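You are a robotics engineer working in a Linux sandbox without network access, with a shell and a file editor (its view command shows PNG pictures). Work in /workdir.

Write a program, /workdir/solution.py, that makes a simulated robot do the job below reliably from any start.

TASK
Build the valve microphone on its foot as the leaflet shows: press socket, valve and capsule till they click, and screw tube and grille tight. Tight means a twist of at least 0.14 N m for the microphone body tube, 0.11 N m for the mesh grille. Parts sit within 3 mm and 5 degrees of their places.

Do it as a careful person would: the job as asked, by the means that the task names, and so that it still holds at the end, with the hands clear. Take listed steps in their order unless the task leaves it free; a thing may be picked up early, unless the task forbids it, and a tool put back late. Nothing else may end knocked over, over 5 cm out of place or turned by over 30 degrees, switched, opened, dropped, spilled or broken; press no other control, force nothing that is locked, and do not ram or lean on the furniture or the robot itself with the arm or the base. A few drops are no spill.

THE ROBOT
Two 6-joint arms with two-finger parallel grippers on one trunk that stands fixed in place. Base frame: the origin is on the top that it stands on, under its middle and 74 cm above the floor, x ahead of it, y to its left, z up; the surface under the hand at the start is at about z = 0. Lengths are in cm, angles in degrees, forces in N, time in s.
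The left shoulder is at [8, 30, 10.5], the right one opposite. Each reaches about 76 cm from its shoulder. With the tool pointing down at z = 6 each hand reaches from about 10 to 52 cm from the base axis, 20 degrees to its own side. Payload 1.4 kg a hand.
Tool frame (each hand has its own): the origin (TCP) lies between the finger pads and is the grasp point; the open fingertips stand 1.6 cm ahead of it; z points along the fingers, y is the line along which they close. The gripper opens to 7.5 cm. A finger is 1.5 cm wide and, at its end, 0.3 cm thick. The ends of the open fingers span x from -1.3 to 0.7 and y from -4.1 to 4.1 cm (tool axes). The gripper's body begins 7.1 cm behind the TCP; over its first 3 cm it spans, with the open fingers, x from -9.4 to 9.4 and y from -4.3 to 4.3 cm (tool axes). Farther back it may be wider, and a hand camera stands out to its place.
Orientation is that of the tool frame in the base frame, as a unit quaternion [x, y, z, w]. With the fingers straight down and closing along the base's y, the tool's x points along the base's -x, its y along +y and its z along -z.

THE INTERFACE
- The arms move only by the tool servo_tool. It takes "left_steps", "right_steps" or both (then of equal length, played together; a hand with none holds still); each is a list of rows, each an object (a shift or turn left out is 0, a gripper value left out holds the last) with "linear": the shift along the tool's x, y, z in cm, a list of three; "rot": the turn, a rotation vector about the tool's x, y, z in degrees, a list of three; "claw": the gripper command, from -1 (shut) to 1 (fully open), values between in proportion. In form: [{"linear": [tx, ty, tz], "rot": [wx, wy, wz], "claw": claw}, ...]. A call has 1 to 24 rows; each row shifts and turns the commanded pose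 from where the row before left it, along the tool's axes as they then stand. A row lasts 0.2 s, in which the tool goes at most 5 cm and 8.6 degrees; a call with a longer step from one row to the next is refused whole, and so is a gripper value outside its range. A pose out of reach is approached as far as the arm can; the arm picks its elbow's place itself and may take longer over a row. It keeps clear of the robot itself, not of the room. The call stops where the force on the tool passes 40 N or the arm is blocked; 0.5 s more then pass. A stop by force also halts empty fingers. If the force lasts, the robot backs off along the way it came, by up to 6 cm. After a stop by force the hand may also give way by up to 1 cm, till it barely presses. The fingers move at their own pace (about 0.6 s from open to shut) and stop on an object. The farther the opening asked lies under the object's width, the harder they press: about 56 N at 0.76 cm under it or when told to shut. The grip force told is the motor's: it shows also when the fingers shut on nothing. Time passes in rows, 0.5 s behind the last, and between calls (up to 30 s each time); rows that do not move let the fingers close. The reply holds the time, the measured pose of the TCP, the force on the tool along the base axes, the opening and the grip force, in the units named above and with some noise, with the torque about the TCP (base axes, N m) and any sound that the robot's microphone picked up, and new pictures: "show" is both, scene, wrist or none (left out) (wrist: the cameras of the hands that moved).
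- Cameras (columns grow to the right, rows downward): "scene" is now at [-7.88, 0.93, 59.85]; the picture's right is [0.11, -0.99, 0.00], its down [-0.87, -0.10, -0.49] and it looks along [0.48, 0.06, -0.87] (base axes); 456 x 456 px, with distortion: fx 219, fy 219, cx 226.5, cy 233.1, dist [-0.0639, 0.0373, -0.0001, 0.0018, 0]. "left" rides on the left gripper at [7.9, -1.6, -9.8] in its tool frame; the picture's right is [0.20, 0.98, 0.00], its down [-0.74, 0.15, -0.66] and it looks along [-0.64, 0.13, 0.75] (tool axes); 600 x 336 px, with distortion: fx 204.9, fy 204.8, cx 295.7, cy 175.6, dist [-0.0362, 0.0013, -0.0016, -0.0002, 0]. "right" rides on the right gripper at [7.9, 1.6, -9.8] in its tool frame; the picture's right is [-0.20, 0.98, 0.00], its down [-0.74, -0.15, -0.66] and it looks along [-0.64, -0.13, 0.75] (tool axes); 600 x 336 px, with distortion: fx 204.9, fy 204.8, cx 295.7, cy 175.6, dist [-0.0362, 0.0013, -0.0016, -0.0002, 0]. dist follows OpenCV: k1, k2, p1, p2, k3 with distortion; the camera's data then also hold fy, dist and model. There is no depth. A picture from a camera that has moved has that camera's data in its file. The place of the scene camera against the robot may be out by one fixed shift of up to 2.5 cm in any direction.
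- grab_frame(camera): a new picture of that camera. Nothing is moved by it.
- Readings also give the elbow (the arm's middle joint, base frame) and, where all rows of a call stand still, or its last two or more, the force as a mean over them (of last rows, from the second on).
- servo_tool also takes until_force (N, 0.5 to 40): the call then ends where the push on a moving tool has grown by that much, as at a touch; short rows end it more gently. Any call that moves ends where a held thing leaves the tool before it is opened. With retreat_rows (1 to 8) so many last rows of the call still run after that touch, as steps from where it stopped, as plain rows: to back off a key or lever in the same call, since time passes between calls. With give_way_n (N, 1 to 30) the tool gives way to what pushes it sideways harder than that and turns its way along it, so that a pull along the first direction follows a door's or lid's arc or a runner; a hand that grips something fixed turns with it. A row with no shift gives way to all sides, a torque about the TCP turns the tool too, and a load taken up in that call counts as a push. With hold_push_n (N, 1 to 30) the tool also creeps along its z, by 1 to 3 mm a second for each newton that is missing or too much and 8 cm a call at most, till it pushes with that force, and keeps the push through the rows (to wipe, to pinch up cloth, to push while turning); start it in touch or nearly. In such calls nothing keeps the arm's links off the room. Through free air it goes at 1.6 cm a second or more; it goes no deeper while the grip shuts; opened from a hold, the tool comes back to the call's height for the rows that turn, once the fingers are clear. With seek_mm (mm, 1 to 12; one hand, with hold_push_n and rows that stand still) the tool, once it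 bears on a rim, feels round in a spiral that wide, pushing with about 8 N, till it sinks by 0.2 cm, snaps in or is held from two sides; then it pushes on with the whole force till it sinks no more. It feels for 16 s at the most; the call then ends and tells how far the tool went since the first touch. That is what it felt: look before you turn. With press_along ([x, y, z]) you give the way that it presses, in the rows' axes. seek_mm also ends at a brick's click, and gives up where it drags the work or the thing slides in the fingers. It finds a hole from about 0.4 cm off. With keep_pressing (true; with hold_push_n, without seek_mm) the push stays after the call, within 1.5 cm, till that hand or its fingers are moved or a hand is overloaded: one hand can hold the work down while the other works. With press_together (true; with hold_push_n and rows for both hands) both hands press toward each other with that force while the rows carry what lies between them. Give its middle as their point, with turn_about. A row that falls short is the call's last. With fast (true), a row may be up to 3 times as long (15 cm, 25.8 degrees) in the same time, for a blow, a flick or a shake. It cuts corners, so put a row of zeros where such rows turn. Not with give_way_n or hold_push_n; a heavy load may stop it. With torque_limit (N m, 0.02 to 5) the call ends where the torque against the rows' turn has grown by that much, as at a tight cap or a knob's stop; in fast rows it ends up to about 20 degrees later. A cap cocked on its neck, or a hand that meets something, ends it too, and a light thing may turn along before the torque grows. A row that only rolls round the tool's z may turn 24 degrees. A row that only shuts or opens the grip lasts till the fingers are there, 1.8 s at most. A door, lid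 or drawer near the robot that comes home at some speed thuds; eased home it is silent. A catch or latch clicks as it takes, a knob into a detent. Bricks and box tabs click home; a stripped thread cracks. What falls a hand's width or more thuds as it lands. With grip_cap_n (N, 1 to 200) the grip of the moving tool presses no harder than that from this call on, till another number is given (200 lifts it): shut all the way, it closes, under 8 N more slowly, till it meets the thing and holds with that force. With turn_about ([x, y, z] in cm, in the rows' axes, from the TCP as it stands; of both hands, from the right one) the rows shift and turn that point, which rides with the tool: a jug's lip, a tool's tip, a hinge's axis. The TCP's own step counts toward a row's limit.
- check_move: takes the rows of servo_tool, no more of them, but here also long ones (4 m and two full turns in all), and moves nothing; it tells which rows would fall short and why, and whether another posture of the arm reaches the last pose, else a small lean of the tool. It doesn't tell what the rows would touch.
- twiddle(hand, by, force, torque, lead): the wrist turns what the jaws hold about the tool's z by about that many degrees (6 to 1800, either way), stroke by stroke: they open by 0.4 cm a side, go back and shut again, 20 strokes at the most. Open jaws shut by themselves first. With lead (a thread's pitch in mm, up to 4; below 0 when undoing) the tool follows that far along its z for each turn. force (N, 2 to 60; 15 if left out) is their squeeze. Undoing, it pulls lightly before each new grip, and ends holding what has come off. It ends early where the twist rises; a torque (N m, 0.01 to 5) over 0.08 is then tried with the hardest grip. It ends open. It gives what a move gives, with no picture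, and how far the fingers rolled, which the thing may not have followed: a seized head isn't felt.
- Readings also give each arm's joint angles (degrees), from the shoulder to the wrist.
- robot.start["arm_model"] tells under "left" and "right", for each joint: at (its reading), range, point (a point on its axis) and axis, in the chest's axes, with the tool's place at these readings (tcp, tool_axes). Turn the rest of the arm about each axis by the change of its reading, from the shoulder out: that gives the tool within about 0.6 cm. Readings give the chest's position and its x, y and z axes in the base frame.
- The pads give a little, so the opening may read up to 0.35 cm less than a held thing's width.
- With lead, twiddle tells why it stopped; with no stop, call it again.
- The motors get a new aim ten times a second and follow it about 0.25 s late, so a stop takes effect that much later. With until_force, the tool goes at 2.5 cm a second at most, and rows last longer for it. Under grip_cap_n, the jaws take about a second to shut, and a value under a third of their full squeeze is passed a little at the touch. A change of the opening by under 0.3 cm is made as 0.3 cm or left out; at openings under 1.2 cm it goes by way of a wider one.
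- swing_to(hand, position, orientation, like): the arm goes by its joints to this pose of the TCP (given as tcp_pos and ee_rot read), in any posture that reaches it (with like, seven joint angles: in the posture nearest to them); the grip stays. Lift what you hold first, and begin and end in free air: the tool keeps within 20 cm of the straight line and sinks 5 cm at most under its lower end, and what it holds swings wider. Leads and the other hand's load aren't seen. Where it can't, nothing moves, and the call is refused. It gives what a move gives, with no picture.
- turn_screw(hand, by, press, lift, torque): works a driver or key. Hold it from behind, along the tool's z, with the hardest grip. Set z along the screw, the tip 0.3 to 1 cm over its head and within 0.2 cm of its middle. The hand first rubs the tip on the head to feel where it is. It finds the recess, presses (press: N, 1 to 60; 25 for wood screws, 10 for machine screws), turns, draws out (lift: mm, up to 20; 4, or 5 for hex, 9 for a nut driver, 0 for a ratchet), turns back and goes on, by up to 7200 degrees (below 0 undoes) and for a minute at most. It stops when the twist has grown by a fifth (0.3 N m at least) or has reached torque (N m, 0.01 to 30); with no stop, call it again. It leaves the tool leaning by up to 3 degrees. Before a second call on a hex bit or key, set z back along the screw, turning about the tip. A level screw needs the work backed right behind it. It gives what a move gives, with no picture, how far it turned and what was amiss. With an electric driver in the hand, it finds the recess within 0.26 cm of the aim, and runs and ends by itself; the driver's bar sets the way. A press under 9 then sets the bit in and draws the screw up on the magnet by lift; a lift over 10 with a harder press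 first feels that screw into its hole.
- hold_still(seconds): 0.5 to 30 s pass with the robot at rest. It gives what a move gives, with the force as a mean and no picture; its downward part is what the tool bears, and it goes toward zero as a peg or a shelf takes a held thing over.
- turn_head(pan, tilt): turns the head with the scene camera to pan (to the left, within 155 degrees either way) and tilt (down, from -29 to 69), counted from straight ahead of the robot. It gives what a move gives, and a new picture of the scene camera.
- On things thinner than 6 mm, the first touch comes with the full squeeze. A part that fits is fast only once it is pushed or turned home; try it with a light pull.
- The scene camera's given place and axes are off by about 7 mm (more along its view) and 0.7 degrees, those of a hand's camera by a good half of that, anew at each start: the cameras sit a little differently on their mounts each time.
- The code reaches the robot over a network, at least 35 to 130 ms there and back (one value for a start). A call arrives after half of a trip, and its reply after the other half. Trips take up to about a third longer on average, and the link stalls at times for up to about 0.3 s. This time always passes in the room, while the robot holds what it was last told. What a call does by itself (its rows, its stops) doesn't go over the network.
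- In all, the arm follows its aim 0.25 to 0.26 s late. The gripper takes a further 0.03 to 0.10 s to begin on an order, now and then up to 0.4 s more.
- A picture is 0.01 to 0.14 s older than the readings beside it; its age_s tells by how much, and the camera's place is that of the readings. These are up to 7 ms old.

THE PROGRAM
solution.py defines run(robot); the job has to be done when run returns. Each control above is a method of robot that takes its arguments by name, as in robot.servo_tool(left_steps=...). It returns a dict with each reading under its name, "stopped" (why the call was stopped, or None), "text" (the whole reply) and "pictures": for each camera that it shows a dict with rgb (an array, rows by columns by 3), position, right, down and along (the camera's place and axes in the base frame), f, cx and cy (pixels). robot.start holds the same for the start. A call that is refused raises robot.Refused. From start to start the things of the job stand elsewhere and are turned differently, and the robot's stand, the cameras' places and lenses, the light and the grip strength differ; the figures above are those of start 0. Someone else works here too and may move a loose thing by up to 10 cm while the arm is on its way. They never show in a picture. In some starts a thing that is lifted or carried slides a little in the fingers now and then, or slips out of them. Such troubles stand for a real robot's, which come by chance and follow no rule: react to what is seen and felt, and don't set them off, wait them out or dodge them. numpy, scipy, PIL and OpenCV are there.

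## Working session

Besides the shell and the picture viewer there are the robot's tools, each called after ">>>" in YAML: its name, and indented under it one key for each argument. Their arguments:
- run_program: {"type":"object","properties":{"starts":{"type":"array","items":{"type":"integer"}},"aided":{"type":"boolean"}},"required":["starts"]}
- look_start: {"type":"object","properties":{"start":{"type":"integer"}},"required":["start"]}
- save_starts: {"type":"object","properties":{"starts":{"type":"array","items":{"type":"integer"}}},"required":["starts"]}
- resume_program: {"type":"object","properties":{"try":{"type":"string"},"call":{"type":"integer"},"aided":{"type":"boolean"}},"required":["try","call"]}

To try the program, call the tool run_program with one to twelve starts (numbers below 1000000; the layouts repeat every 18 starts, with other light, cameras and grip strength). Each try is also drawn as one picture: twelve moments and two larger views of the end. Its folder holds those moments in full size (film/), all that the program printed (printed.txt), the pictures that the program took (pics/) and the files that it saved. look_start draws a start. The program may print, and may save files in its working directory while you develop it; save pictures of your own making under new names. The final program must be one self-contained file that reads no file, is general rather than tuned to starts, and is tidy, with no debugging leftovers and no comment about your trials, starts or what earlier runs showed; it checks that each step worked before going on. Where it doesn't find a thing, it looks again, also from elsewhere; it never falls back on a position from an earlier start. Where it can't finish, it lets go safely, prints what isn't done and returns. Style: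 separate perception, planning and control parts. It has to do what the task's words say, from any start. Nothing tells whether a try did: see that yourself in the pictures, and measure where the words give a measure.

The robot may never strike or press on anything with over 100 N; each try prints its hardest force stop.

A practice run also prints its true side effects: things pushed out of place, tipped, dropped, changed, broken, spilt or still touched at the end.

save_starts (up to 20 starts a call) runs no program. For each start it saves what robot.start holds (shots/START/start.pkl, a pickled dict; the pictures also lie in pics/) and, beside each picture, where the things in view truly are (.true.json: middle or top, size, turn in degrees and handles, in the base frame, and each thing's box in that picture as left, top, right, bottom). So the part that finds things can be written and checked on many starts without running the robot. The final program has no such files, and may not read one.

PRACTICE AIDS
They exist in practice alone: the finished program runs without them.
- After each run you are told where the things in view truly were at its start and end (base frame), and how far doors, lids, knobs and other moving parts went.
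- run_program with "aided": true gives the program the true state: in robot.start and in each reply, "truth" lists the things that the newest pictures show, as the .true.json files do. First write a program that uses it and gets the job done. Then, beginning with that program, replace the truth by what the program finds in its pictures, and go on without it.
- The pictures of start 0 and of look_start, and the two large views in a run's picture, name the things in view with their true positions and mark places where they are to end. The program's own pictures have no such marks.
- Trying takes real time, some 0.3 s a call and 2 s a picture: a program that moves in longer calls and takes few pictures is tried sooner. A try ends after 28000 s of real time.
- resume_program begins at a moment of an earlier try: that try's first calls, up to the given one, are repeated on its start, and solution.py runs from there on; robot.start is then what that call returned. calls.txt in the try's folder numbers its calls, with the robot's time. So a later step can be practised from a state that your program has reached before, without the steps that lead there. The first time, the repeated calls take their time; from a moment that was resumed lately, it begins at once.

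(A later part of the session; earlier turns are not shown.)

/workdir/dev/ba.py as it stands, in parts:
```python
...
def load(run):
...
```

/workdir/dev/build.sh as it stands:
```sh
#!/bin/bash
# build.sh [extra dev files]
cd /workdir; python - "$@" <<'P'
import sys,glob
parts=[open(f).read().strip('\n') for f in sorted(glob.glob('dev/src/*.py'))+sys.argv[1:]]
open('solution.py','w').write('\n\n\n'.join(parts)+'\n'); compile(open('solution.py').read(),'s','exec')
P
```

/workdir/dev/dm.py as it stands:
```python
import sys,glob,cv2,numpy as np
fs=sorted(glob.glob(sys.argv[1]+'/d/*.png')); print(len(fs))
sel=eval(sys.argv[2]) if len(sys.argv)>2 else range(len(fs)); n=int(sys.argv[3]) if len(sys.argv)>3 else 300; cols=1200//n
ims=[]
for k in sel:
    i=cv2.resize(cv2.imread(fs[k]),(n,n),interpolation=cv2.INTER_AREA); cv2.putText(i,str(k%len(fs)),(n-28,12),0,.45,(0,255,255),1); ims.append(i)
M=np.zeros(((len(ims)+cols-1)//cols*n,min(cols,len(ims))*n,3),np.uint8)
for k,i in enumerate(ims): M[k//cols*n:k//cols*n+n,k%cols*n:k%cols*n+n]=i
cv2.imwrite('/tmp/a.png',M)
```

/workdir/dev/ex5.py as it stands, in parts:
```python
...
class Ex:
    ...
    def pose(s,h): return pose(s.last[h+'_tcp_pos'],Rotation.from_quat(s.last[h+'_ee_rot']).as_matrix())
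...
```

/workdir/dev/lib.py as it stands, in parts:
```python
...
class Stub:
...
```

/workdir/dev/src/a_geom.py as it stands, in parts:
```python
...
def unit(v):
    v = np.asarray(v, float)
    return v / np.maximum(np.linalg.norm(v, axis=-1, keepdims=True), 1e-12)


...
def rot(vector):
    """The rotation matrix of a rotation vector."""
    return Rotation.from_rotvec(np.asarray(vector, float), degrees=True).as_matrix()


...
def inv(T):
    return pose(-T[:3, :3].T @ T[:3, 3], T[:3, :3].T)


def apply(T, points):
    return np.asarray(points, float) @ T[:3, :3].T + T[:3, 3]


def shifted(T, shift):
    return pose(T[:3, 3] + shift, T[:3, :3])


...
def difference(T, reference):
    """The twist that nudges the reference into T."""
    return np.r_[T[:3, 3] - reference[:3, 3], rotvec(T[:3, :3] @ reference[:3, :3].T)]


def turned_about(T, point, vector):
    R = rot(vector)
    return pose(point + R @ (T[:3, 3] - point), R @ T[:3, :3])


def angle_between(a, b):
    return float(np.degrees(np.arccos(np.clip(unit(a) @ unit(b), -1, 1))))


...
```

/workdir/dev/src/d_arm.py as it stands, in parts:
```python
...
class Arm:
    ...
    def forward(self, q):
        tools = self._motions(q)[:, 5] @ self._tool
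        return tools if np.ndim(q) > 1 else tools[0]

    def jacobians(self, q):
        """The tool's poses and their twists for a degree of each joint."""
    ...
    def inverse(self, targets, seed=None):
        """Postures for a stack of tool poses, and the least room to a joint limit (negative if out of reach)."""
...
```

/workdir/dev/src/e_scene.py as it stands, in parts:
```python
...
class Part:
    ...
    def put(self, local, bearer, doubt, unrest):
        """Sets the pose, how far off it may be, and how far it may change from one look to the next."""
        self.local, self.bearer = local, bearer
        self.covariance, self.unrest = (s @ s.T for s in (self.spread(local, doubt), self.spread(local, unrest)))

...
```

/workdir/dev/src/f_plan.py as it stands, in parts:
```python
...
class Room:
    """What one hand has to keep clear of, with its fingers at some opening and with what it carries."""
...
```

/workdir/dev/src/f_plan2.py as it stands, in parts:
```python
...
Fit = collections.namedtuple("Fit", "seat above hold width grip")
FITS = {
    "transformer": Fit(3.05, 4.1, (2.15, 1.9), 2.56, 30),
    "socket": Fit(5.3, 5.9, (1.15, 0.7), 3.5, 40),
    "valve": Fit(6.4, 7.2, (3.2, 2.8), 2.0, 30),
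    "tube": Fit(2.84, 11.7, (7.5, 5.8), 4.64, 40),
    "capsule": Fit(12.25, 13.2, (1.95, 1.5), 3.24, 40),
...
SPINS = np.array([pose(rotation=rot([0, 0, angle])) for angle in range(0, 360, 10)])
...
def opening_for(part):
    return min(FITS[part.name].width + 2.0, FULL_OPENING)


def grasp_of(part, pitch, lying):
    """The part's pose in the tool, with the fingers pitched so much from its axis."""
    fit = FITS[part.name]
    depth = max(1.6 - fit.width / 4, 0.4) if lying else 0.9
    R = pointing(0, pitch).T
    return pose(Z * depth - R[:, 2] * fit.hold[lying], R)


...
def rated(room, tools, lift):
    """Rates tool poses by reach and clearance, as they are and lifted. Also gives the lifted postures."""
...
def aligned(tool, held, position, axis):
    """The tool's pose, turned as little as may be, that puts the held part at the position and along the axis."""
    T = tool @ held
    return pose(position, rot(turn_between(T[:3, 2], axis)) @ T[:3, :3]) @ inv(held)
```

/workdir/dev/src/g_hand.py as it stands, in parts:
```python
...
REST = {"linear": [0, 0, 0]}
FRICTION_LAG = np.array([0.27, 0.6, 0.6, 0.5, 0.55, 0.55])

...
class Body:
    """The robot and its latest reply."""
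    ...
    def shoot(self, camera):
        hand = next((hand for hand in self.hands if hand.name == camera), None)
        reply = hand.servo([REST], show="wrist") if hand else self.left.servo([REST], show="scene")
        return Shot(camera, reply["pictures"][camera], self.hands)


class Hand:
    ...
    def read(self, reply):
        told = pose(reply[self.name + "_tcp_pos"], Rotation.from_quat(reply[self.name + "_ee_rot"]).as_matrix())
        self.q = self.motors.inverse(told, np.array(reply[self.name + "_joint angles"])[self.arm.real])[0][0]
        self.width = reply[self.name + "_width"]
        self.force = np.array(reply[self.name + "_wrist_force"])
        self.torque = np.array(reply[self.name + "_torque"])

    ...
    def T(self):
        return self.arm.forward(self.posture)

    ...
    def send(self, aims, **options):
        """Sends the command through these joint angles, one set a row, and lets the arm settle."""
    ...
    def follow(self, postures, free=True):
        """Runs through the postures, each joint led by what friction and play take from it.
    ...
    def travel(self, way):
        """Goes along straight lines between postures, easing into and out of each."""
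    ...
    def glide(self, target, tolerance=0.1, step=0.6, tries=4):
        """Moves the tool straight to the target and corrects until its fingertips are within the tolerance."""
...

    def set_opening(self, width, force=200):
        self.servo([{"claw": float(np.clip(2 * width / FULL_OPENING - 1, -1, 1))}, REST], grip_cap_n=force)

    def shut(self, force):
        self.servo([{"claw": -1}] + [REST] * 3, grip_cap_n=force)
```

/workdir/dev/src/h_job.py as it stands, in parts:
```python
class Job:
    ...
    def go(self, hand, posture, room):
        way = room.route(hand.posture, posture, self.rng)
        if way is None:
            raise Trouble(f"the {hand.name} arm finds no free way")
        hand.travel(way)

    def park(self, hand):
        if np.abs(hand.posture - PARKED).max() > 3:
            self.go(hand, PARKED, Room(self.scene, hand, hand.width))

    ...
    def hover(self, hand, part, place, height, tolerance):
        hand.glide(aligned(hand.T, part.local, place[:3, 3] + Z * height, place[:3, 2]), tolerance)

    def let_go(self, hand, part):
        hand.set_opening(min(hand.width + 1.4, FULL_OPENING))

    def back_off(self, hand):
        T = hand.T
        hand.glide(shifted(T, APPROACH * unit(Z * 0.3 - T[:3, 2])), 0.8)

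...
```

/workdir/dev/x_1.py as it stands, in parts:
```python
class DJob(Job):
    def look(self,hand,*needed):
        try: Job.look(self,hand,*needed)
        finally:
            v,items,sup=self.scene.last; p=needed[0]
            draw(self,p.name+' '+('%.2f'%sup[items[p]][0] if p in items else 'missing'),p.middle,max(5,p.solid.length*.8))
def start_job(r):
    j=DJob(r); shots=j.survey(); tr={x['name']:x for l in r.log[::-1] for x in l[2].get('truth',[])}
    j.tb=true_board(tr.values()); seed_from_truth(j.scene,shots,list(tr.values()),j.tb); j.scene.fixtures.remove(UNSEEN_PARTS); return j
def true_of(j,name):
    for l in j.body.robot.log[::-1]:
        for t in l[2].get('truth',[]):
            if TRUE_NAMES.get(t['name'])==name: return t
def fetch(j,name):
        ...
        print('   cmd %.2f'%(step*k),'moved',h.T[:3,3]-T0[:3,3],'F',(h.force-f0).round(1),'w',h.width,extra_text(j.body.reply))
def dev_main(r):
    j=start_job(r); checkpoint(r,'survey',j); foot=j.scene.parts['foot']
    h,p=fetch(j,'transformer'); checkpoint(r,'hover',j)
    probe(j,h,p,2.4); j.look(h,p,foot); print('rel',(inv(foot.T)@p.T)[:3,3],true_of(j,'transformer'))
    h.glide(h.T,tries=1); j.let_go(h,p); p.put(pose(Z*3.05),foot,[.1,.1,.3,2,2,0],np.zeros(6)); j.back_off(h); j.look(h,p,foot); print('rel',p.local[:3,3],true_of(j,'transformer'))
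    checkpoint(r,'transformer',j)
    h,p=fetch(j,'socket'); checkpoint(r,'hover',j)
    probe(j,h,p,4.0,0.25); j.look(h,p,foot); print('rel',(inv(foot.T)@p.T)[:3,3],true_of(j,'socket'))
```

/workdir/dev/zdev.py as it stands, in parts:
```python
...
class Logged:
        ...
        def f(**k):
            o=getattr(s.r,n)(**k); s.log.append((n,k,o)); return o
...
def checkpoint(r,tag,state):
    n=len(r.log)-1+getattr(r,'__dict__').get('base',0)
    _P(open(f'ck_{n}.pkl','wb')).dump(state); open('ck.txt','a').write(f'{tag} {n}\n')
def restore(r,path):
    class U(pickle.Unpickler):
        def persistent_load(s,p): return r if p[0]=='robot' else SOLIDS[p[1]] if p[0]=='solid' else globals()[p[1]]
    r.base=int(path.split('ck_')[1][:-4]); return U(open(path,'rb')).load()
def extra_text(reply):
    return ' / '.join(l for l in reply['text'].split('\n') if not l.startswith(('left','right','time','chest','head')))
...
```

```bash
cd /workdir/dev; cat > k5.py <<'P'
from lib import *
log=pickle.load(open(sys.argv[1]+'/log.pkl','rb')); hn=sys.argv[2]; b=Body(Stub(log[0][2])); h=getattr(b,hn); C=h.motors.forward(h.q); c=h.q.copy(); L=[];Tq=[]
for i,(n,k,o) in enumerate(log[1:],1):
    for r in k.get(hn+'_steps',[]): C=C@pose(r.get('linear',[0,0,0]),rot(r.get('rot',[0,0,0]))); c=h.motors.inverse(C,c)[0][0]
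    h.read(o); J=h.motors.jacobians(h.q)[1][0]
    tau=-(np.degrees(J[:3]).T@h.force/100+J[3:].T@h.torque); L.append(c-h.q); Tq.append(tau)
    if i>100: print(i,c-h.q,tau,h.force,h.torque)
L=np.array(L);Tq=np.array(Tq)
for j in range(6):
    p=np.polyfit(L[:,j],Tq[:,j],1); print(j,p,'Nm/rad %.1f'%np.degrees(p[0]),'res %.3f'%np.std(Tq[:,j]-np.polyval(p,L[:,j])))
P
python k5.py ../runs/011_start9 left
```

```text
101 [-0.3  -1.05  0.59 -0.49  0.95  0.45] [-0.33  0.39  1.2   0.8   0.21 -0.01] [ 2.1 -3.1  1.3] [-0.01  0.05 -0.04]
102 [ 0.3   0.18  0.76 -0.73  0.95  0.35] [ 0.24  0.87  1.51  0.68 -0.05 -0.02] [ 3.  -1.8  3. ] [0.01 0.06 0.03]
103 [ 0.26  0.28  1.09 -1.11  0.81 -0.86] [-0.21  1.43  2.2   0.89  0.16 -0.09] [ 2.8 -3.6  4.8] [0.03 0.01 0.04]
104 [ 0.15  0.24  1.59 -1.63 -0.35 -0.71] [ 0.21  1.45  1.8   0.44 -0.12 -0.03] [ 2.5 -1.5  5.1] [0.1  0.01 0.04]
105 [-0.37  0.38  1.85 -2.   -0.23 -0.32] [-0.15  2.27  2.55  0.5   0.12 -0.06] [ 2.2 -2.7  7.8] [0.06 0.02 0.02]
106 [-0.35  0.71  1.94 -2.16 -0.21  0.87] [-0.18  2.74  3.17  0.69  0.11 -0.01] [ 3.  -3.3  9.4] [ 0.07  0.02 -0.03]
107 [-0.41  0.87  2.11 -2.39 -0.25  0.81] [ 0.28  2.64  2.85  0.48 -0.2   0.08] [ 3.3 -1.5  9.1] [ 0.11 -0.01 -0.05]
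108 [-0.3   1.14  2.25 -2.6  -0.08  0.81] [-0.22  3.08  2.93  0.18  0.13 -0.01] [ 1.5 -2.1 10.7] [ 0.09  0.03 -0.04]
109 [-0.35  1.64  2.16 -2.67  0.83  0.41] [-0.19  3.47  3.02 -0.03  0.21 -0.04] [ 0.8 -1.5 12. ] [ 0.    0.06 -0.01]
110 [-0.32  1.9   2.34 -2.91 -0.3  -0.78] [-0.06  3.86  3.9   0.43  0.11 -0.07] [ 2.7 -2.8 13.4] [0.09 0.06 0.03]
111 [-0.31  2.21  2.43 -3.05 -0.27 -0.78] [-0.05  3.96  3.35 -0.17  0.06 -0.05] [ 0.9 -1.1 13.9] [0.12 0.04 0.02]
112 [-0.24  2.22  2.34 -3.05 -0.12 -0.51] [-0.14  3.49  2.79 -0.33  0.1  -0.04] [ 0.2 -0.8 12.4] [0.13 0.06 0.  ]
113 [ 0.22  2.28  2.78 -3.52  0.91  0.66] [ 0.18  4.5   4.07  0.08 -0.    0.04] [ 2.4 -1.2 15.6] [ 0.05  0.08 -0.04]
114 [ 0.21  2.58  2.96 -3.81 -0.22  0.53] [ 0.29  4.82  4.19 -0.11 -0.12  0.07] [ 2.3 -0.6 16.9] [ 0.14  0.07 -0.05]
115 [-0.3   3.    3.01 -4.03 -0.19  0.58] [-0.08  4.98  4.35 -0.12  0.09 -0.04] [ 1.5 -1.7 17.6] [0.18 0.09 0.  ]
116 [-0.32  3.25  3.23 -4.4  -0.23  0.56] [ 0.02  5.24  4.36 -0.34  0.02 -0.  ] [ 1.2 -0.9 18.6] [ 0.19  0.1  -0.02]
117 [-0.24  3.65  3.28 -4.55 -0.1   0.62] [ 0.17  5.96  5.09 -0.2  -0.06  0.  ] [ 1.9 -0.9 20.9] [ 0.18  0.05 -0.01]
118 [-0.24  3.65  3.28 -4.55 -0.1   0.62] [-0.06  5.65  4.66 -0.33  0.07  0.01] [ 0.9 -0.9 19.8] [ 0.15  0.05 -0.04]
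0 [ 0.42 -0.01] Nm/rad 24.0 res 0.196
1 [0.99 0.43] Nm/rad 56.6 res 0.994
2 [ 1.32 -0.16] Nm/rad 75.6 res 0.602
3 [0.02 0.06] Nm/rad 1.3 res 0.520
4 [0.04 0.02] Nm/rad 2.1 res 0.129
5 [ 0.07 -0.  ] Nm/rad 4.2 res 0.067
```

```bash
cd /workdir/dev
python - <<'P'
s=open('src/g_hand.py').read()
s=s.replace('''FRICTION_LAG =''','''STIFFNESS = np.array([80.0, 80, 80, 10, 10, 10])
FRICTION_LAG =''')
s=s.replace('''    def set_opening(''','''    def lean(self, target, force, point):
        """Holds the tool at the target while it presses with the force at the point, by winding up its joints."""
        posture = self.arm.inverse(target, self.posture)[0][0]
        tools, J = self.arm.jacobians(posture)
        moment = np.cross(point - tools[0, :3, 3], force)
        torques = (np.degrees(J[0, :3]).T @ force + J[0, 3:].T @ moment) / 100
        aim = posture + self.play + self.lag + self.sag + np.degrees(torques / STIFFNESS)
        count = int(np.abs(aim - self.command).max() / 2) + 2
        return self.send(np.linspace(self.command, aim, count + 1)[1:])

    def set_opening(''')
open('src/g_hand.py','w').write(s)
s=open('src/f_plan2.py').read()
s=s.replace('Fit(3.05, 4.1','Fit(3.17, 4.1').replace('Fit(5.3, 5.9','Fit(5.22, 5.97').replace('Fit(6.4, 7.2','Fit(6.3, 7.0')
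open('src/f_plan2.py','w').write(s)
s=open('x_1.py').read(); s=s[:s.index('def dev_main')]
s+='''
def height(j,p): return (inv(j.scene.parts['foot'].T)@p.T)[:3,3]
def tilt(p): return round(angle_between(p.T[:3,2],Z),1)
def press(j,h,p,forces,down=True):
    foot=j.scene.parts['foot']; f=FITS[p.name]; f0=h.force
    on=lambda z: aligned(h.T,p.local,apply(foot.T,Z*z),Z)
    if down:
        z=height(j,p)[2]
        while z>f.seat and height(j,p)[2]-z<0.35:
            z-=0.25; h.follow(h.arm.inverse(on(z),h.posture)[0],free=False); print('  down %.2f'%z,height(j,p),extra_text(j.body.reply))
    for F in forces:
        h.lean(on(height(j,p)[2]),-Z*F,p.T[:3,3]); t=extra_text(j.body.reply)
        print('  F',F,height(j,p),tilt(p),(h.force-f0).round(1),t)
        if 'snap' in t: break
    h.lean(on(height(j,p)[2]),0*Z,p.T[:3,3])
def mount(j,h,p):
    foot=j.scene.parts['foot']; j.look(h,p,foot); T=inv(foot.T)@p.T; j.let_go(h,p); p.put(T,foot,[.1,.1,.3,2,2,0],np.zeros(6)); j.back_off(h); j.look(h,p,foot)
    t=true_of(j,p.name); print(p.name,'rel',p.local[:3,3],tilt(p),t['centre'],t['tilt'],t['foot_top_z'],'foot',true_of(j,'foot')['centre'],true_of(j,'foot')['yaw'])
'''
open('x_1.py','w').write(s)
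P
cat > x_2.py <<'P'
def dev_main(r):
    j=restore(r,'/workdir/runs/011_start9/ck_101.pkl'); h=j.body.left; P=j.scene.parts
    press(j,h,P['socket'],range(4,30,3)); mount(j,h,P['socket']); checkpoint(r,'socket',j)
    h,p=fetch(j,'valve'); checkpoint(r,'hover',j)
    press(j,h,p,range(4,30,3)); mount(j,h,p); checkpoint(r,'valve',j)
P
cd ..; dev/build.sh dev/zdev.py dev/seed.py dev/x_1.py dev/x_2.py
```

```text
(no output)
```

>>> resume_program:
  try: "runs/011_start9"
  call: 101
  aided: true

```text
start 9: the program ran to its end; ended at 258 s after 61 calls; force stops 0; side effects: none; picture: runs/012_start9/film.png
truly, at the start (base frame, cm): microphone foot middle [29.6, 10.0, 3.2], turned 68.0 degrees; output transformer middle [29.0, 25.4, 2.5], turned -82.0 degrees; foam pop shield middle [15.4, -15.3, 2.8], turned -39.0 degrees; valve socket middle [40.7, 27.4, 2.0], turned 83.0 degrees; glass valve middle [25.8, 20.9, 3.7], turned -90.0 degrees; microphone body tube middle [32.5, -4.6, 3.5], turned 100.0 degrees; microphone capsule middle [19.7, -5.6, 2.2], turned 28.0 degrees; mesh grille middle [35.9, -18.8, 3.5], turned 28.0 degrees; microphone leaflet middle [53.9, 7.9, 13.3], turned -90.0 degrees; microphone kit board middle [30.8, 7.9, 0.8], turned -90.0 degrees; yellow kids t-shirt middle [31.2, 52.7, 2.7], its own corners (two of the hem, then the upper outer ends) [[24.3, 54.2, 0.1], [37.8, 63.7, 0.7], [38.8, 50.0, 0.2], [31.0, 51.4, 0.1]], the middle of its top edge [37.4, 49.9, 0.6], 20% lying open; stickers stock case middle [73.5, -20.0, 4.0], turned 0.0 degrees
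truly, at the end (base frame, cm): microphone foot middle [29.6, 10.0, 3.2], turned 68.0 degrees; output transformer middle [29.6, 10.0, 5.7], turned -116.0 degrees; foam pop shield middle [15.4, -15.3, 2.8], turned -39.0 degrees; valve socket middle [29.6, 10.0, 7.3], turned 129.0 degrees; glass valve middle [29.6, 10.0, 10.2], turned -101.0 degrees; microphone body tube middle [33.5, -4.5, 3.5], turned 7.0 degrees; microphone capsule middle [19.7, -5.6, 2.2], turned 28.0 degrees; mesh grille middle [35.9, -18.8, 3.5], turned 28.0 degrees; microphone kit board middle [30.8, 7.9, 0.8], turned -90.0 degrees; yellow kids t-shirt middle [31.2, 52.7, 2.7], its own corners (two of the hem, then the upper outer ends) [[24.3, 54.2, 0.1], [37.8, 63.7, 0.7], [38.8, 50.0, 0.2], [31.0, 51.4, 0.1]], the middle of its top edge [37.4, 49.9, 0.6], 20% lying open; microphone leaflet middle [53.9, 7.9, 13.3], turned -90.0 degrees
  down 5.85 [0.01 0.08 5.93] 
  down 5.60 [-0.01  0.07  5.81] 
  down 5.35 [-0.    0.07  5.76] 
  F 4 [0.03 0.07 5.78] 0.2 [-1.   1.3  5.9] 
  F 7 [0.02 0.09 5.75] 0.2 [-2.3  2.6  5.8] 
  F 10 [0.04 0.08 5.66] 0.2 [-1.6  2.   9. ] 
  F 13 [0.04 0.08 5.45] 0.2 [-1.7  1.6 12. ] 
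  F 16 [-0.    0.05  5.11] 0.4 [-1.7  3.6 15. ] heard: snap
socket rel [-0.05  0.08  5.48] 0.2 [29.7, 10.0, 7.3] 0 [6.4, 8.1] foot [29.6, 10.0, 3.2] 68.0
valve right width 2.0 held [ 1.12 -0.02  3.67] [-0.44  0.   -0.9 ] planned [1.7  0.   3.61] [-0.53  0.   -0.85]
  seen [0.11 0.21 8.35] [-0.   -0.01  1.  ] -> [0.11 0.21 8.35] was [0.18 0.62 8.56] 4
  seen [ 0.05 -0.06  7.31] [-0.  0.  1.] -> [ 0.05 -0.06  7.31] was [0.12 0.3  8.41] 4
  seen [0.   0.05 6.88] [0.   0.01 1.  ] -> [0.   0.05 6.88] was [ 0.09 -0.08  7.27] 4
  down 6.63 [0.11 0.09 6.74] 
  down 6.38 [0.09 0.13 6.72] 
  down 6.13 [0.17 0.31 6.72] 
  F 4 [0.06 0.17 6.58] 0.7 [-4.7 -8.2  1.8] 
  F 7 [0.01 0.13 6.57] 0.5 [-3.1 -6.8  3.9] 
  F 10 [-0.03  0.08  6.48] 0.4 [-0.5 -4.   8.3] 
  F 13 [-0.06  0.07  6.38] 0.2 [-2.5 -5.3 10. ] 
  F 16 [-0.14 -0.01  6.27] 0.2 [-1.9 -6.  15.3] 
  F 19 [-0.16 -0.08  6.07] 0.3 [-1.7 -5.  18.1] heard: snap
valve rel [0.13 0.18 6.36] 1.0 [29.6, 10.0, 10.2] 0 [7.6, 12.8] foot [29.6, 10.0, 3.2] 68.0
```

```bash
cd /workdir/dev; cat ../runs/012_start9/ck.txt; cat > x_2.py <<'P'
def dev_main(r):
    j=restore(r,'/workdir/runs/012_start9/ck_162.pkl'); P=j.scene.parts; foot=P['foot']
    for n in ('socket','valve','transformer'): P[n].put(pose(Z*FITS[n].seat),foot,np.zeros(6),np.zeros(6))
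    shots=[j.body.shoot('scene')]; tr={x['name']:x for l in r.log[::-1] for x in l[2].get('truth',[])}
    p=P['tube']; p.put(shifted(p.T,apply(j.scene.board@inv(j.tb),tr['microphone body tube']['centre'])*[1,1,0]-p.middle*[1,1,0]),None,[.3,.3,.02,.3,.3,3],[.1,.1,0,0,0,1])
    h,p=fetch(j,'tube'); checkpoint(r,'hover',j)
    for z in (9,7,4.5,4.3):
        j.hover(h,p,foot.T,z,0.08); j.look(h,p,foot); print(z,height(j,p),tilt(p))
    checkpoint(r,'neck',j)
    press(j,h,p,[3,6]); mount(j,h,p); checkpoint(r,'tube',j)
P
cd ..; dev/build.sh dev/zdev.py dev/seed.py dev/x_1.py dev/x_2.py
```

```text
socket 114
hover 148
valve 162
```

>>> resume_program:
  try: "runs/012_start9"
  call: 162
  aided: true

```text
start 9: the program ran to its end; ended at 305 s after 31 calls; force stops 0; side effects: none; picture: runs/013_start9/film.png
truly, at the start (base frame, cm): microphone foot middle [29.6, 10.0, 3.2], turned 68.0 degrees; output transformer middle [29.0, 25.4, 2.5], turned -82.0 degrees; foam pop shield middle [15.4, -15.3, 2.8], turned -39.0 degrees; valve socket middle [40.7, 27.4, 2.0], turned 83.0 degrees; glass valve middle [25.8, 20.9, 3.7], turned -90.0 degrees; microphone body tube middle [32.5, -4.6, 3.5], turned 100.0 degrees; microphone capsule middle [19.7, -5.6, 2.2], turned 28.0 degrees; mesh grille middle [35.9, -18.8, 3.5], turned 28.0 degrees; microphone leaflet middle [53.9, 7.9, 13.3], turned -90.0 degrees; microphone kit board middle [30.8, 7.9, 0.8], turned -90.0 degrees; yellow kids t-shirt middle [31.2, 52.7, 2.7], its own corners (two of the hem, then the upper outer ends) [[24.3, 54.2, 0.1], [37.8, 63.7, 0.7], [38.8, 50.0, 0.2], [31.0, 51.4, 0.1]], the middle of its top edge [37.4, 49.9, 0.6], 20% lying open; stickers stock case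 middle [73.5, -20.0, 4.0], turned 0.0 degrees
truly, at the end (base frame, cm): microphone foot middle [29.6, 10.0, 3.2], turned 68.0 degrees; output transformer middle [29.6, 10.1, 5.7], turned -116.0 degrees; foam pop shield middle [15.4, -15.3, 2.8], turned -39.0 degrees; valve socket middle [29.6, 10.1, 7.3], turned 129.0 degrees; glass valve middle [37.2, 18.2, 2.2], turned -47.0 degrees; microphone body tube middle [32.1, -6.8, 3.5], turned -130.0 degrees; microphone capsule middle [19.7, -5.6, 2.2], turned 28.0 degrees; mesh grille middle [35.9, -18.8, 3.5], turned 28.0 degrees; microphone kit board middle [30.8, 7.9, 0.8], turned -90.0 degrees; yellow kids t-shirt middle [31.2, 52.7, 2.7], its own corners (two of the hem, then the upper outer ends) [[24.3, 54.2, 0.1], [37.8, 63.7, 0.7], [38.8, 50.0, 0.2], [31.0, 51.4, 0.1]], the middle of its top edge [37.4, 49.9, 0.6], 20% lying open; microphone leaflet middle [53.9, 7.9, 13.3], turned -90.0 degrees; stickers stock case middle [73.5, -20.0, 4.0], turned 0.0 degrees
EXC Trouble('the tube is not where it was') [('fetch', 1440), ('look', 1425), ('look', 1304)]
```

```bash
cd /workdir/dev; python dm.py ../runs/013_start9 'range(len(fs))' 300; cat > tr.py <<'P'
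import pickle,sys
log=pickle.load(open(sys.argv[1]+'/log.pkl','rb')); last={}
for i,(n,k,o) in enumerate(log):
    for t in o.get('truth',[]):
        if any(a in t['name'] for a in sys.argv[2:]):
            v=(t['centre'],t.get('tilt'))
            if last.get(t['name'])!=v: print(i,o.get('time'),t['name'],v,t.get('yaw')); last[t['name']]=v
    x=' / '.join(l for l in o['text'].split('\n') if not l.startswith(('left','right','time','chest','head'))) if i else ''
    if x: print(i,o.get('time'),x)
P
python tr.py ../runs/013_start9 'glass' tube
```

```text
8
0 258.8 glass valve ([37.2, 18.2, 2.2], 90) -47.0
0 258.8 microphone body tube ([33.5, -4.5, 3.5], 90) 7.0
13 280.6 microphone body tube ([33.5, -4.5, 3.4], 90) 7.0
14 282.9 microphone body tube ([33.2, -4.7, 6.9], 91) 9.0
15 284.1 microphone body tube ([33.5, -4.5, 7.7], 90) 7.0
16 284.9 microphone body tube ([33.5, -4.5, 7.8], 90) 7.0
17 288.3 microphone body tube ([33.0, -5.9, 8.1], 90) 50.0
19 291.2 microphone body tube ([32.7, -6.1, 5.0], 90) 50.0
20 292.2 microphone body tube ([32.7, -6.0, 4.7], 90) 49.0
21 293.2 microphone body tube ([32.6, -6.1, 4.5], 90) 49.0
22 294.2 microphone body tube ([32.7, -6.1, 4.5], 90) 49.0
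23 295.0 microphone body tube ([32.7, -6.2, 4.5], 90) 48.0
24 296.3 microphone body tube ([33.1, -5.8, 3.7], 90) 49.0
25 297.3 microphone body tube ([32.9, -5.9, 3.5], 90) 50.0
28 300.4 microphone body tube ([33.1, -5.7, 3.4], 90) 50.0
29 302.8 microphone body tube ([32.1, -6.8, 3.5], 90) -130.0
```

View /workdir/runs/013_start9/film.png

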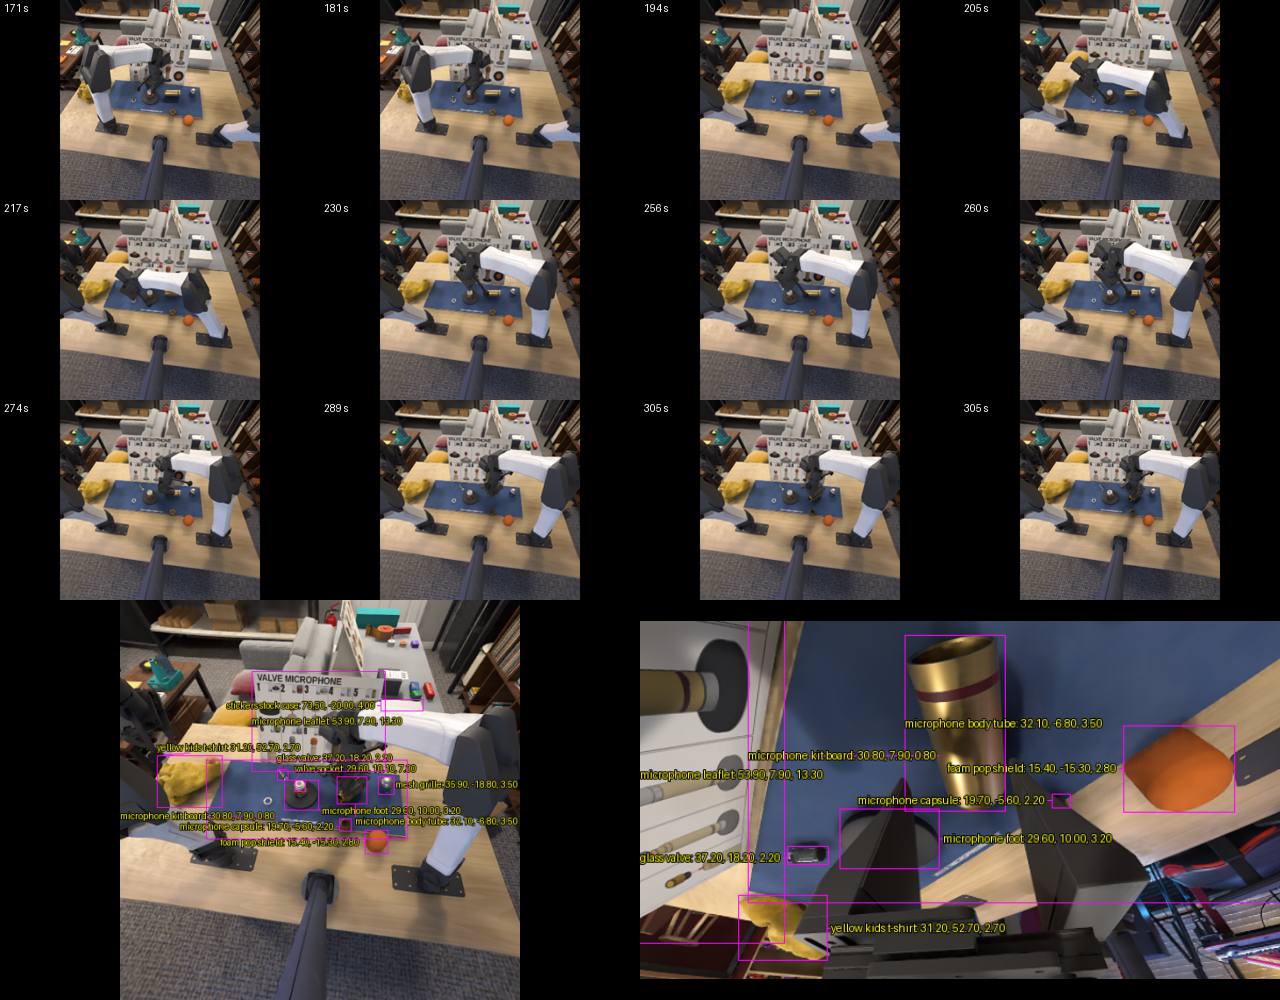

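View /tmp/a.png

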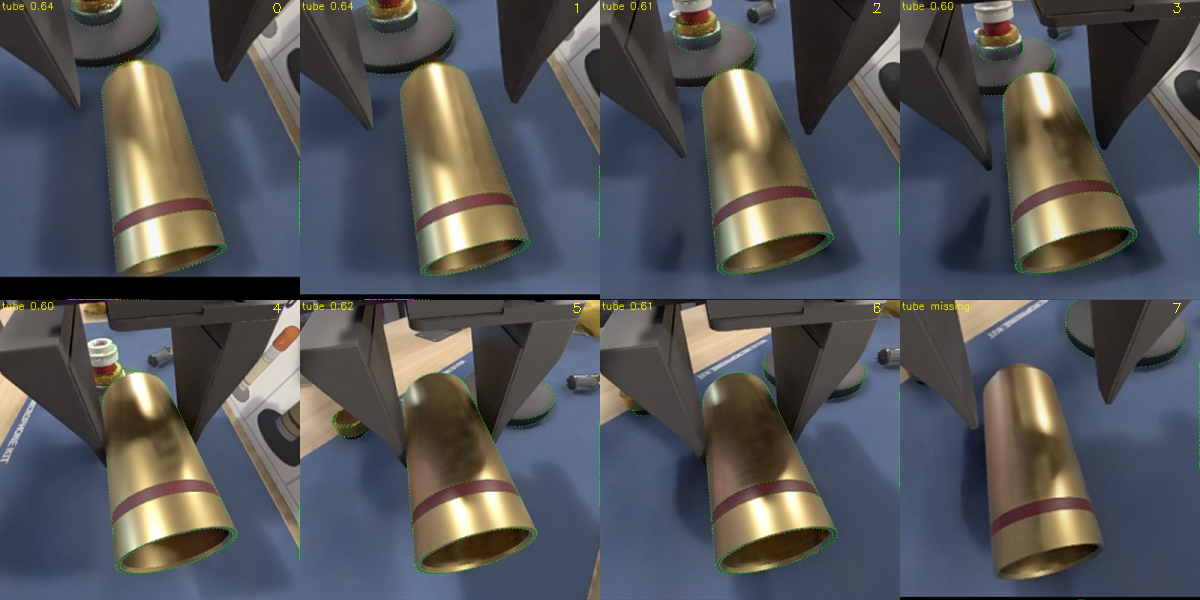

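```bash
cd /workdir/dev
cat >> src/f_plan2.py <<'P'


Stroke = collections.namedtuple("Stroke", "score hand grasp turn approach")


def plan_stroke(scene, part, hands):
    """The best hold from above for turning a part on the foot clockwise, and how far one stroke can go."""
    found = []
    for hand, pitch in itertools.product(hands, range(0, 41, 8)):
        held = grasp_of(part, pitch, False) @ SPINS
        room = Room(scene, hand, opening_for(part), leave_out=[part], other_arm=False)
        scores, postures = rated(room, part.T @ np.linalg.inv(held), 0.5)
        joined = np.abs(np.roll(postures, -1, 0) - postures).max(1) < 25
        for first, count in itertools.product(range(len(held)), (4, 6, 9, 12)):
            span = (first + np.arange(count + 1)) % len(held)
            if joined[span[:-1]].all():
                score = scores[span].min() + count / 8 - pitch / 25
                found.append(Stroke(score, hand, held[first], 10 * count, postures[first]))
    return max((plan for plan in found if plan.score > -np.inf), key=lambda plan: plan.score, default=None)
P
cat >> x_1.py <<'P'
def strokes(j,p,n,grip,step=10,lead=0.0,push=0.0,stop=None):
    sc=j.scene; foot=sc.parts['foot']; pl=plan_stroke(sc,p,j.hands); h=pl.hand
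    print('stroke',h.name,pl.turn,pl.grasp[:3,2],pl.score)
    j.park(h.other); h.set_opening(opening_for(p)); T=p.T@inv(pl.grasp)
    q,sp=h.arm.inverse(shifted(T,3.5*unit(-T[:3,2]-0*Z)),pl.approach); j.go(h,q[0] if sp[0]>0 else pl.approach,Room(sc,h,h.width,leave_out=[] if sp[0]>0 else [p]))
    for k in range(n):
        j.look(h,p,foot); h.glide(p.T@inv(pl.grasp),0.1); j.look(h,p,foot); h.glide(p.T@inv(pl.grasp),0.08); h.shut(grip); T=h.T; out=[]
        t=true_of(j,p.name); print(' start z',p.local[:3,3],t['centre'],t['yaw'],t['tilt'],'foot',true_of(j,'foot')['centre'][:2],true_of(j,'foot')['yaw'],'w',h.width,h.body.reply[h.name+'_finger_force'])
        for a in range(step,pl.turn+1,step):
            tg=[shifted(turned_about(T,foot.T[:3,3],-Z*b),-Z*(push+lead*b/360)) for b in np.linspace(a-step,a,5)[1:]]
            h.follow(h.arm.inverse(tg,h.posture)[0],free=False); t=extra_text(j.body.reply)
            out.append('%.1f|%.2f|%.2f%s'%(difference(h.T,tg[-1])[5],h.torque[2],h.T[2,3]-T[2,3],' '+t if t else ''))
            if stop and difference(h.T,tg[-1])[5]>stop: break
        print('  ',' '.join(out))
        h.follow([h.posture],free=False); h.set_opening(opening_for(p)); p.covariance=p.covariance+np.diag([.05,.05,.2,.5,.5,0])**2
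        h.follow(h.arm.inverse([turned_about(h.T,foot.T[:3,3],Z*b) for b in np.linspace(0,a,int(a/6)+2)[1:]],h.posture)[0])
    j.look(h,p,foot); t=true_of(j,p.name); print(' end z',p.local[:3,3],t['centre'],t['yaw'],t['tilt'],'foot',true_of(j,'foot')['centre'][:2],true_of(j,'foot')['yaw'])
    return h
P
cat > x_2.py <<'P'
def dev_main(r):
    j=start_job(r); foot=j.scene.parts['foot']; FITS['tube']=FITS['tube']._replace(above=4.1)
    h,p=fetch(j,'tube'); checkpoint(r,'hover',j)
    press(j,h,p,[3,6]); mount(j,h,p); checkpoint(r,'tube',j)
    strokes(j,p,4,12); checkpoint(r,'turned',j)
P
cd ..; dev/build.sh dev/zdev.py dev/seed.py dev/x_1.py dev/x_2.py
```

```text
(no output)
```

>>> run_program:
  starts: [5]
  aided: true

```text
start 5: the program ran to its end; ended at 167 s after 77 calls; force stops 0; side effects: none; picture: runs/014_start5/film.png
truly, at the start (base frame, cm): microphone foot middle [31.6, 10.2, 3.2], turned -14.0 degrees; output transformer middle [38.0, 28.3, 2.5], turned -95.0 degrees; foam pop shield middle [17.1, 17.3, 3.5], turned -40.0 degrees; valve socket middle [31.9, 29.4, 2.0], turned 47.0 degrees; glass valve middle [41.5, -2.0, 2.2], turned 64.0 degrees; microphone body tube middle [36.3, -5.1, 6.3], turned -90.0 degrees; microphone capsule middle [16.7, -2.9, 1.4], turned 70.0 degrees; mesh grille middle [37.7, -21.5, 3.5], turned 162.0 degrees; microphone leaflet middle [53.9, 7.9, 13.3], turned -90.0 degrees; microphone kit board middle [30.8, 7.9, 0.8], turned -90.0 degrees; yellow kids t-shirt middle [31.2, 52.7, 2.7], its own corners (two of the hem, then the upper outer ends) [[24.3, 54.2, 0.1], [37.8, 63.7, 0.7], [38.8, 50.0, 0.2], [31.0, 51.4, 0.1]], the middle of its top edge [37.4, 49.9, 0.6], 20%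 lying open; stickers stock case middle [73.5, -20.0, 4.0], turned 0.0 degrees
truly, at the end (base frame, cm): microphone foot middle [31.6, 10.2, 3.2], turned -14.0 degrees; output transformer middle [38.0, 28.3, 2.5], turned -95.0 degrees; foam pop shield middle [17.1, 17.3, 3.5], turned -40.0 degrees; valve socket middle [31.9, 29.4, 2.0], turned 47.0 degrees; glass valve middle [41.6, -1.8, 2.1], turned 64.0 degrees; microphone body tube middle [37.9, 4.9, 4.2], turned -147.0 degrees; microphone capsule middle [16.7, -2.9, 1.4], turned 70.0 degrees; mesh grille middle [37.7, -21.5, 3.5], turned 162.0 degrees; microphone kit board middle [30.8, 7.9, 0.8], turned -90.0 degrees; microphone leaflet middle [53.9, 7.9, 13.3], turned -90.0 degrees
tube left width 4.64 held [3.06 0.07 7.75] [-0.4  -0.01 -0.92] planned [3.05 0.   7.75] [-0.41  0.   -0.91]
  seen [-0.   -0.04  5.31] [0. 0. 1.] -> [-0.   -0.04  5.31] was [-0.15  0.09  5.03] 3
  seen [-0.06  0.05  4.43] [-0. -0.  1.] -> [-0.06  0.05  4.43] was [-0.   -0.02  5.34] 4
  seen [-0.14  0.18  4.42] [ 0.01 -0.    1.  ] -> [-0.14  0.18  4.42] was [-0.09  0.06  4.44] 4
  down 4.17 [0.26 0.02 4.35] 
  down 3.92 [0.15 0.02 4.14] 
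  down 3.67 [0.18 0.02 4.14] 
  F 3 [0.17 0.01 4.14] 0.8 [ 2.1 -1.7  3.8] 
  F 6 [ 0.14 -0.02  4.13] 0.8 [ 3.2 -1.8  6.9] 
tube rel [0.29 0.19 3.99] 0.7 [37.9, 4.9, 4.2] 101 [0.0, 8.4] foot [31.6, 10.2, 3.2] -14.0
stroke left 120 [ 0.  0. -1.] 0.814092828143566
EXC Trouble('the tube is not where it was') [('strokes', 1495), ('look', 1444), ('look', 1323)]
```

```bash
cd /workdir/dev; python tr.py ../runs/014_start5 tube foot | tail -22; python dm.py ../runs/014_start5 'range(5,len(fs))' 400
```

```text
0 0.0 microphone foot ([31.6, 10.2, 3.2], 0) -14.0
0 0.0 microphone body tube ([36.3, -5.1, 6.3], 0) -90.0
47 128.1 microphone body tube ([36.1, -5.0, 10.4], 1) -90.0
49 132.2 microphone body tube ([31.6, 10.2, 11.3], 0) -80.0
51 134.2 microphone body tube ([31.6, 10.3, 11.4], 0) -80.0
52 135.2 microphone body tube ([31.7, 10.0, 11.6], 0) -80.0
53 136.2 microphone body tube ([31.7, 10.1, 11.6], 0) -80.0
55 138.3 microphone body tube ([31.8, 10.0, 10.7], 0) -80.0
56 139.3 microphone body tube ([31.8, 10.2, 10.7], 0) -80.0
57 140.3 microphone body tube ([31.7, 10.2, 10.6], 1) -80.0
58 141.3 microphone body tube ([31.7, 10.1, 10.6], 1) -80.0
61 144.2 microphone body tube ([31.8, 9.9, 10.7], 0) -80.0
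62 145.2 microphone body tube ([31.8, 10.0, 10.7], 0) -80.0
63 146.2 microphone body tube ([31.6, 10.3, 10.6], 1) -80.0
64 147.2 microphone body tube ([32.0, 10.1, 10.6], 0) -80.0
65 148.2 microphone body tube ([31.9, 10.1, 10.4], 0) -80.0
66 149.2 microphone body tube ([31.9, 10.2, 10.4], 0) -80.0
71 155.1 microphone body tube ([37.9, 4.9, 4.2], 101) -147.0
11
```

View /tmp/a.png

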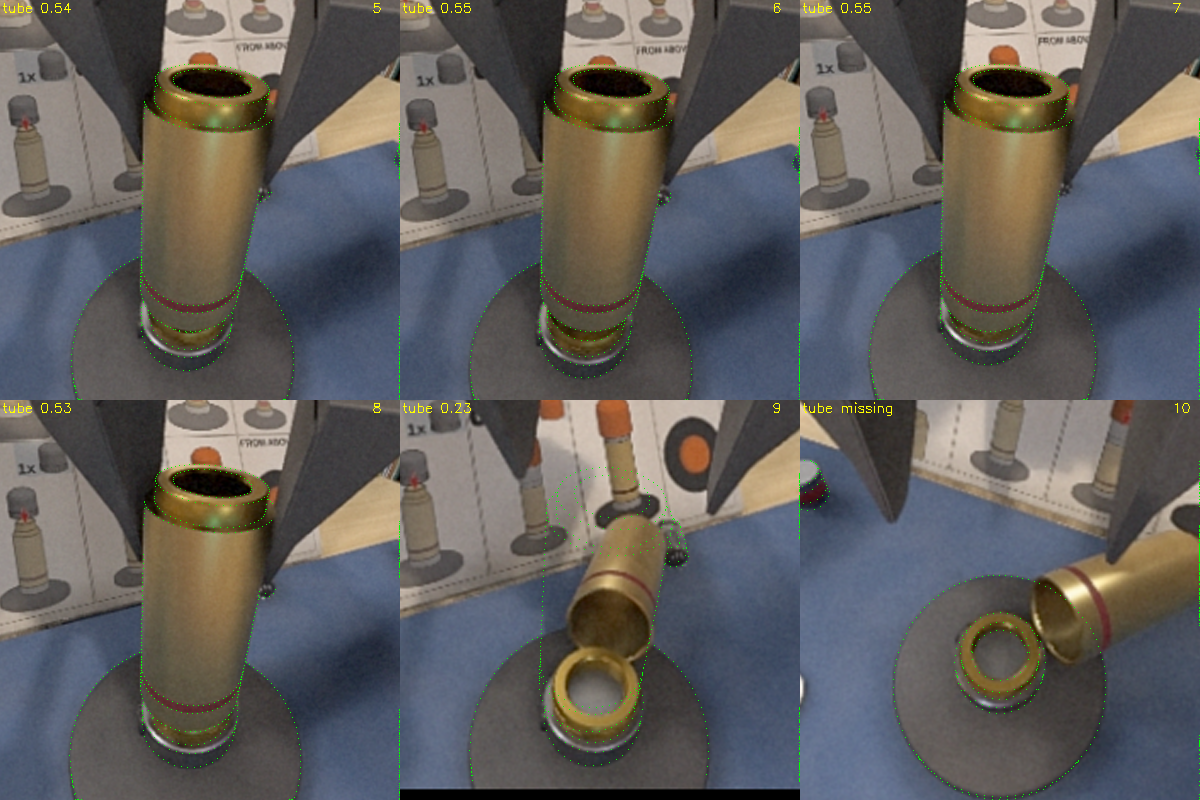

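```bash
cd /workdir/dev; cat > x_3.py <<'P'
def dev_main(r):
    b=Body(r); h=b.left; rng=np.random.default_rng(0); L=[]
    h.travel([h.posture,np.array([-10,5,95,70,90,0.])]); c0=h.command.copy()
    def go(c,tag,n=1):
        h.send(np.linspace(h.command,c,n+1)[1:]); L.append((tag,h.command.copy(),h.q.copy(),b.reply['time'],h.force,h.torque))
    for k in range(5): go(c0,'rest')
    for s in [1]*30+[-1]*45: go(h.command+0.08*s,'stair')
    for k in range(5): go(h.command,'rest')
    for k in range(40): go(c0+rng.choice([-1,1],6)*rng.uniform(0.5,2.5,6),'jump')
    for k in range(24): go(c0+(-1)**k*rng.uniform(1.5,2.5,6),'slow',8)
    for k in range(30):
        c=c0+rng.uniform(-1,1,6); n=[6,10,16][k%3]; amp=np.array([.5,1,1,.9,1,1])*1.6
        h.send([c+amp*(-1)**i*(1-i/n) for i in range(n+1)]); L.append(('dither%d'%n,h.command.copy(),h.q.copy(),b.reply['time'],h.force,h.torque))
    pickle.dump(L,open('fric.pkl','wb'))
P
cd ..; dev/build.sh dev/zdev.py dev/x_3.py
```

```text
(no output)
```

>>> run_program:
  starts: [5]

```text
start 5: the program ran to its end; ended at 97 s after 97 calls; force stops 0; side effects: none; picture: runs/015_start5/film.png
truly, at the start (base frame, cm): microphone foot middle [31.6, 10.2, 3.2], turned -14.0 degrees; output transformer middle [38.0, 28.3, 2.5], turned -95.0 degrees; foam pop shield middle [17.1, 17.3, 3.5], turned -40.0 degrees; valve socket middle [31.9, 29.4, 2.0], turned 47.0 degrees; glass valve middle [41.5, -2.0, 2.2], turned 64.0 degrees; microphone body tube middle [36.3, -5.1, 6.3], turned -90.0 degrees; microphone capsule middle [16.7, -2.9, 1.4], turned 70.0 degrees; mesh grille middle [37.7, -21.5, 3.5], turned 162.0 degrees; microphone leaflet middle [53.9, 7.9, 13.3], turned -90.0 degrees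; microphone kit board middle [30.8, 7.9, 0.8], turned -90.0 degrees; yellow kids t-shirt middle [31.2, 52.7, 2.7], its own corners (two of the hem, then the upper outer ends) [[24.3, 54.2, 0.1], [37.8, 63.7, 0.7], [38.8, 50.0, 0.2], [31.0, 51.4, 0.1]], the middle of its top edge [37.4, 49.9, 0.6], 20% lying open; stickers stock case middle [73.5, -20.0, 4.0], turned 0.0 degrees
truly, at the end (base frame, cm): microphone foot middle [31.6, 10.2, 3.2], turned -14.0 degrees; output transformer middle [38.0, 28.3, 2.5], turned -95.0 degrees; foam pop shield middle [17.1, 17.3, 3.5], turned -40.0 degrees; valve socket middle [31.9, 29.4, 2.0], turned 47.0 degrees; glass valve middle [41.5, -2.0, 2.2], turned 64.0 degrees; microphone body tube middle [36.3, -5.1, 6.3], turned -90.0 degrees; microphone capsule middle [16.7, -2.9, 1.4], turned 70.0 degrees; mesh grille middle [37.7, -21.5, 3.5], turned 162.0 degrees; yellow kids t-shirt middle [31.2, 52.7, 2.7], its own corners (two of the hem, then the upper outer ends) [[24.3, 54.2, 0.1], [37.8, 63.7, 0.7], [38.8, 50.0, 0.2], [31.0, 51.4, 0.1]], the middle of its top edge [37.4, 49.9, 0.6], 20% lying open; microphone kit board middle [30.8, 7.9, 0.8], turned -90.0 degrees; microphone leaflet middle [53.9, 7.9, 13.3], turned -90.0 degrees; stickers stock case middle [73.5, -20.0, 4.0], turned 0.0 degrees
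EXC Trouble('the robot refused a call: row 1 steps farther than a row can; nothing moved') [('send', 1209), ('servo', 1201), ('call', 1163)]
```

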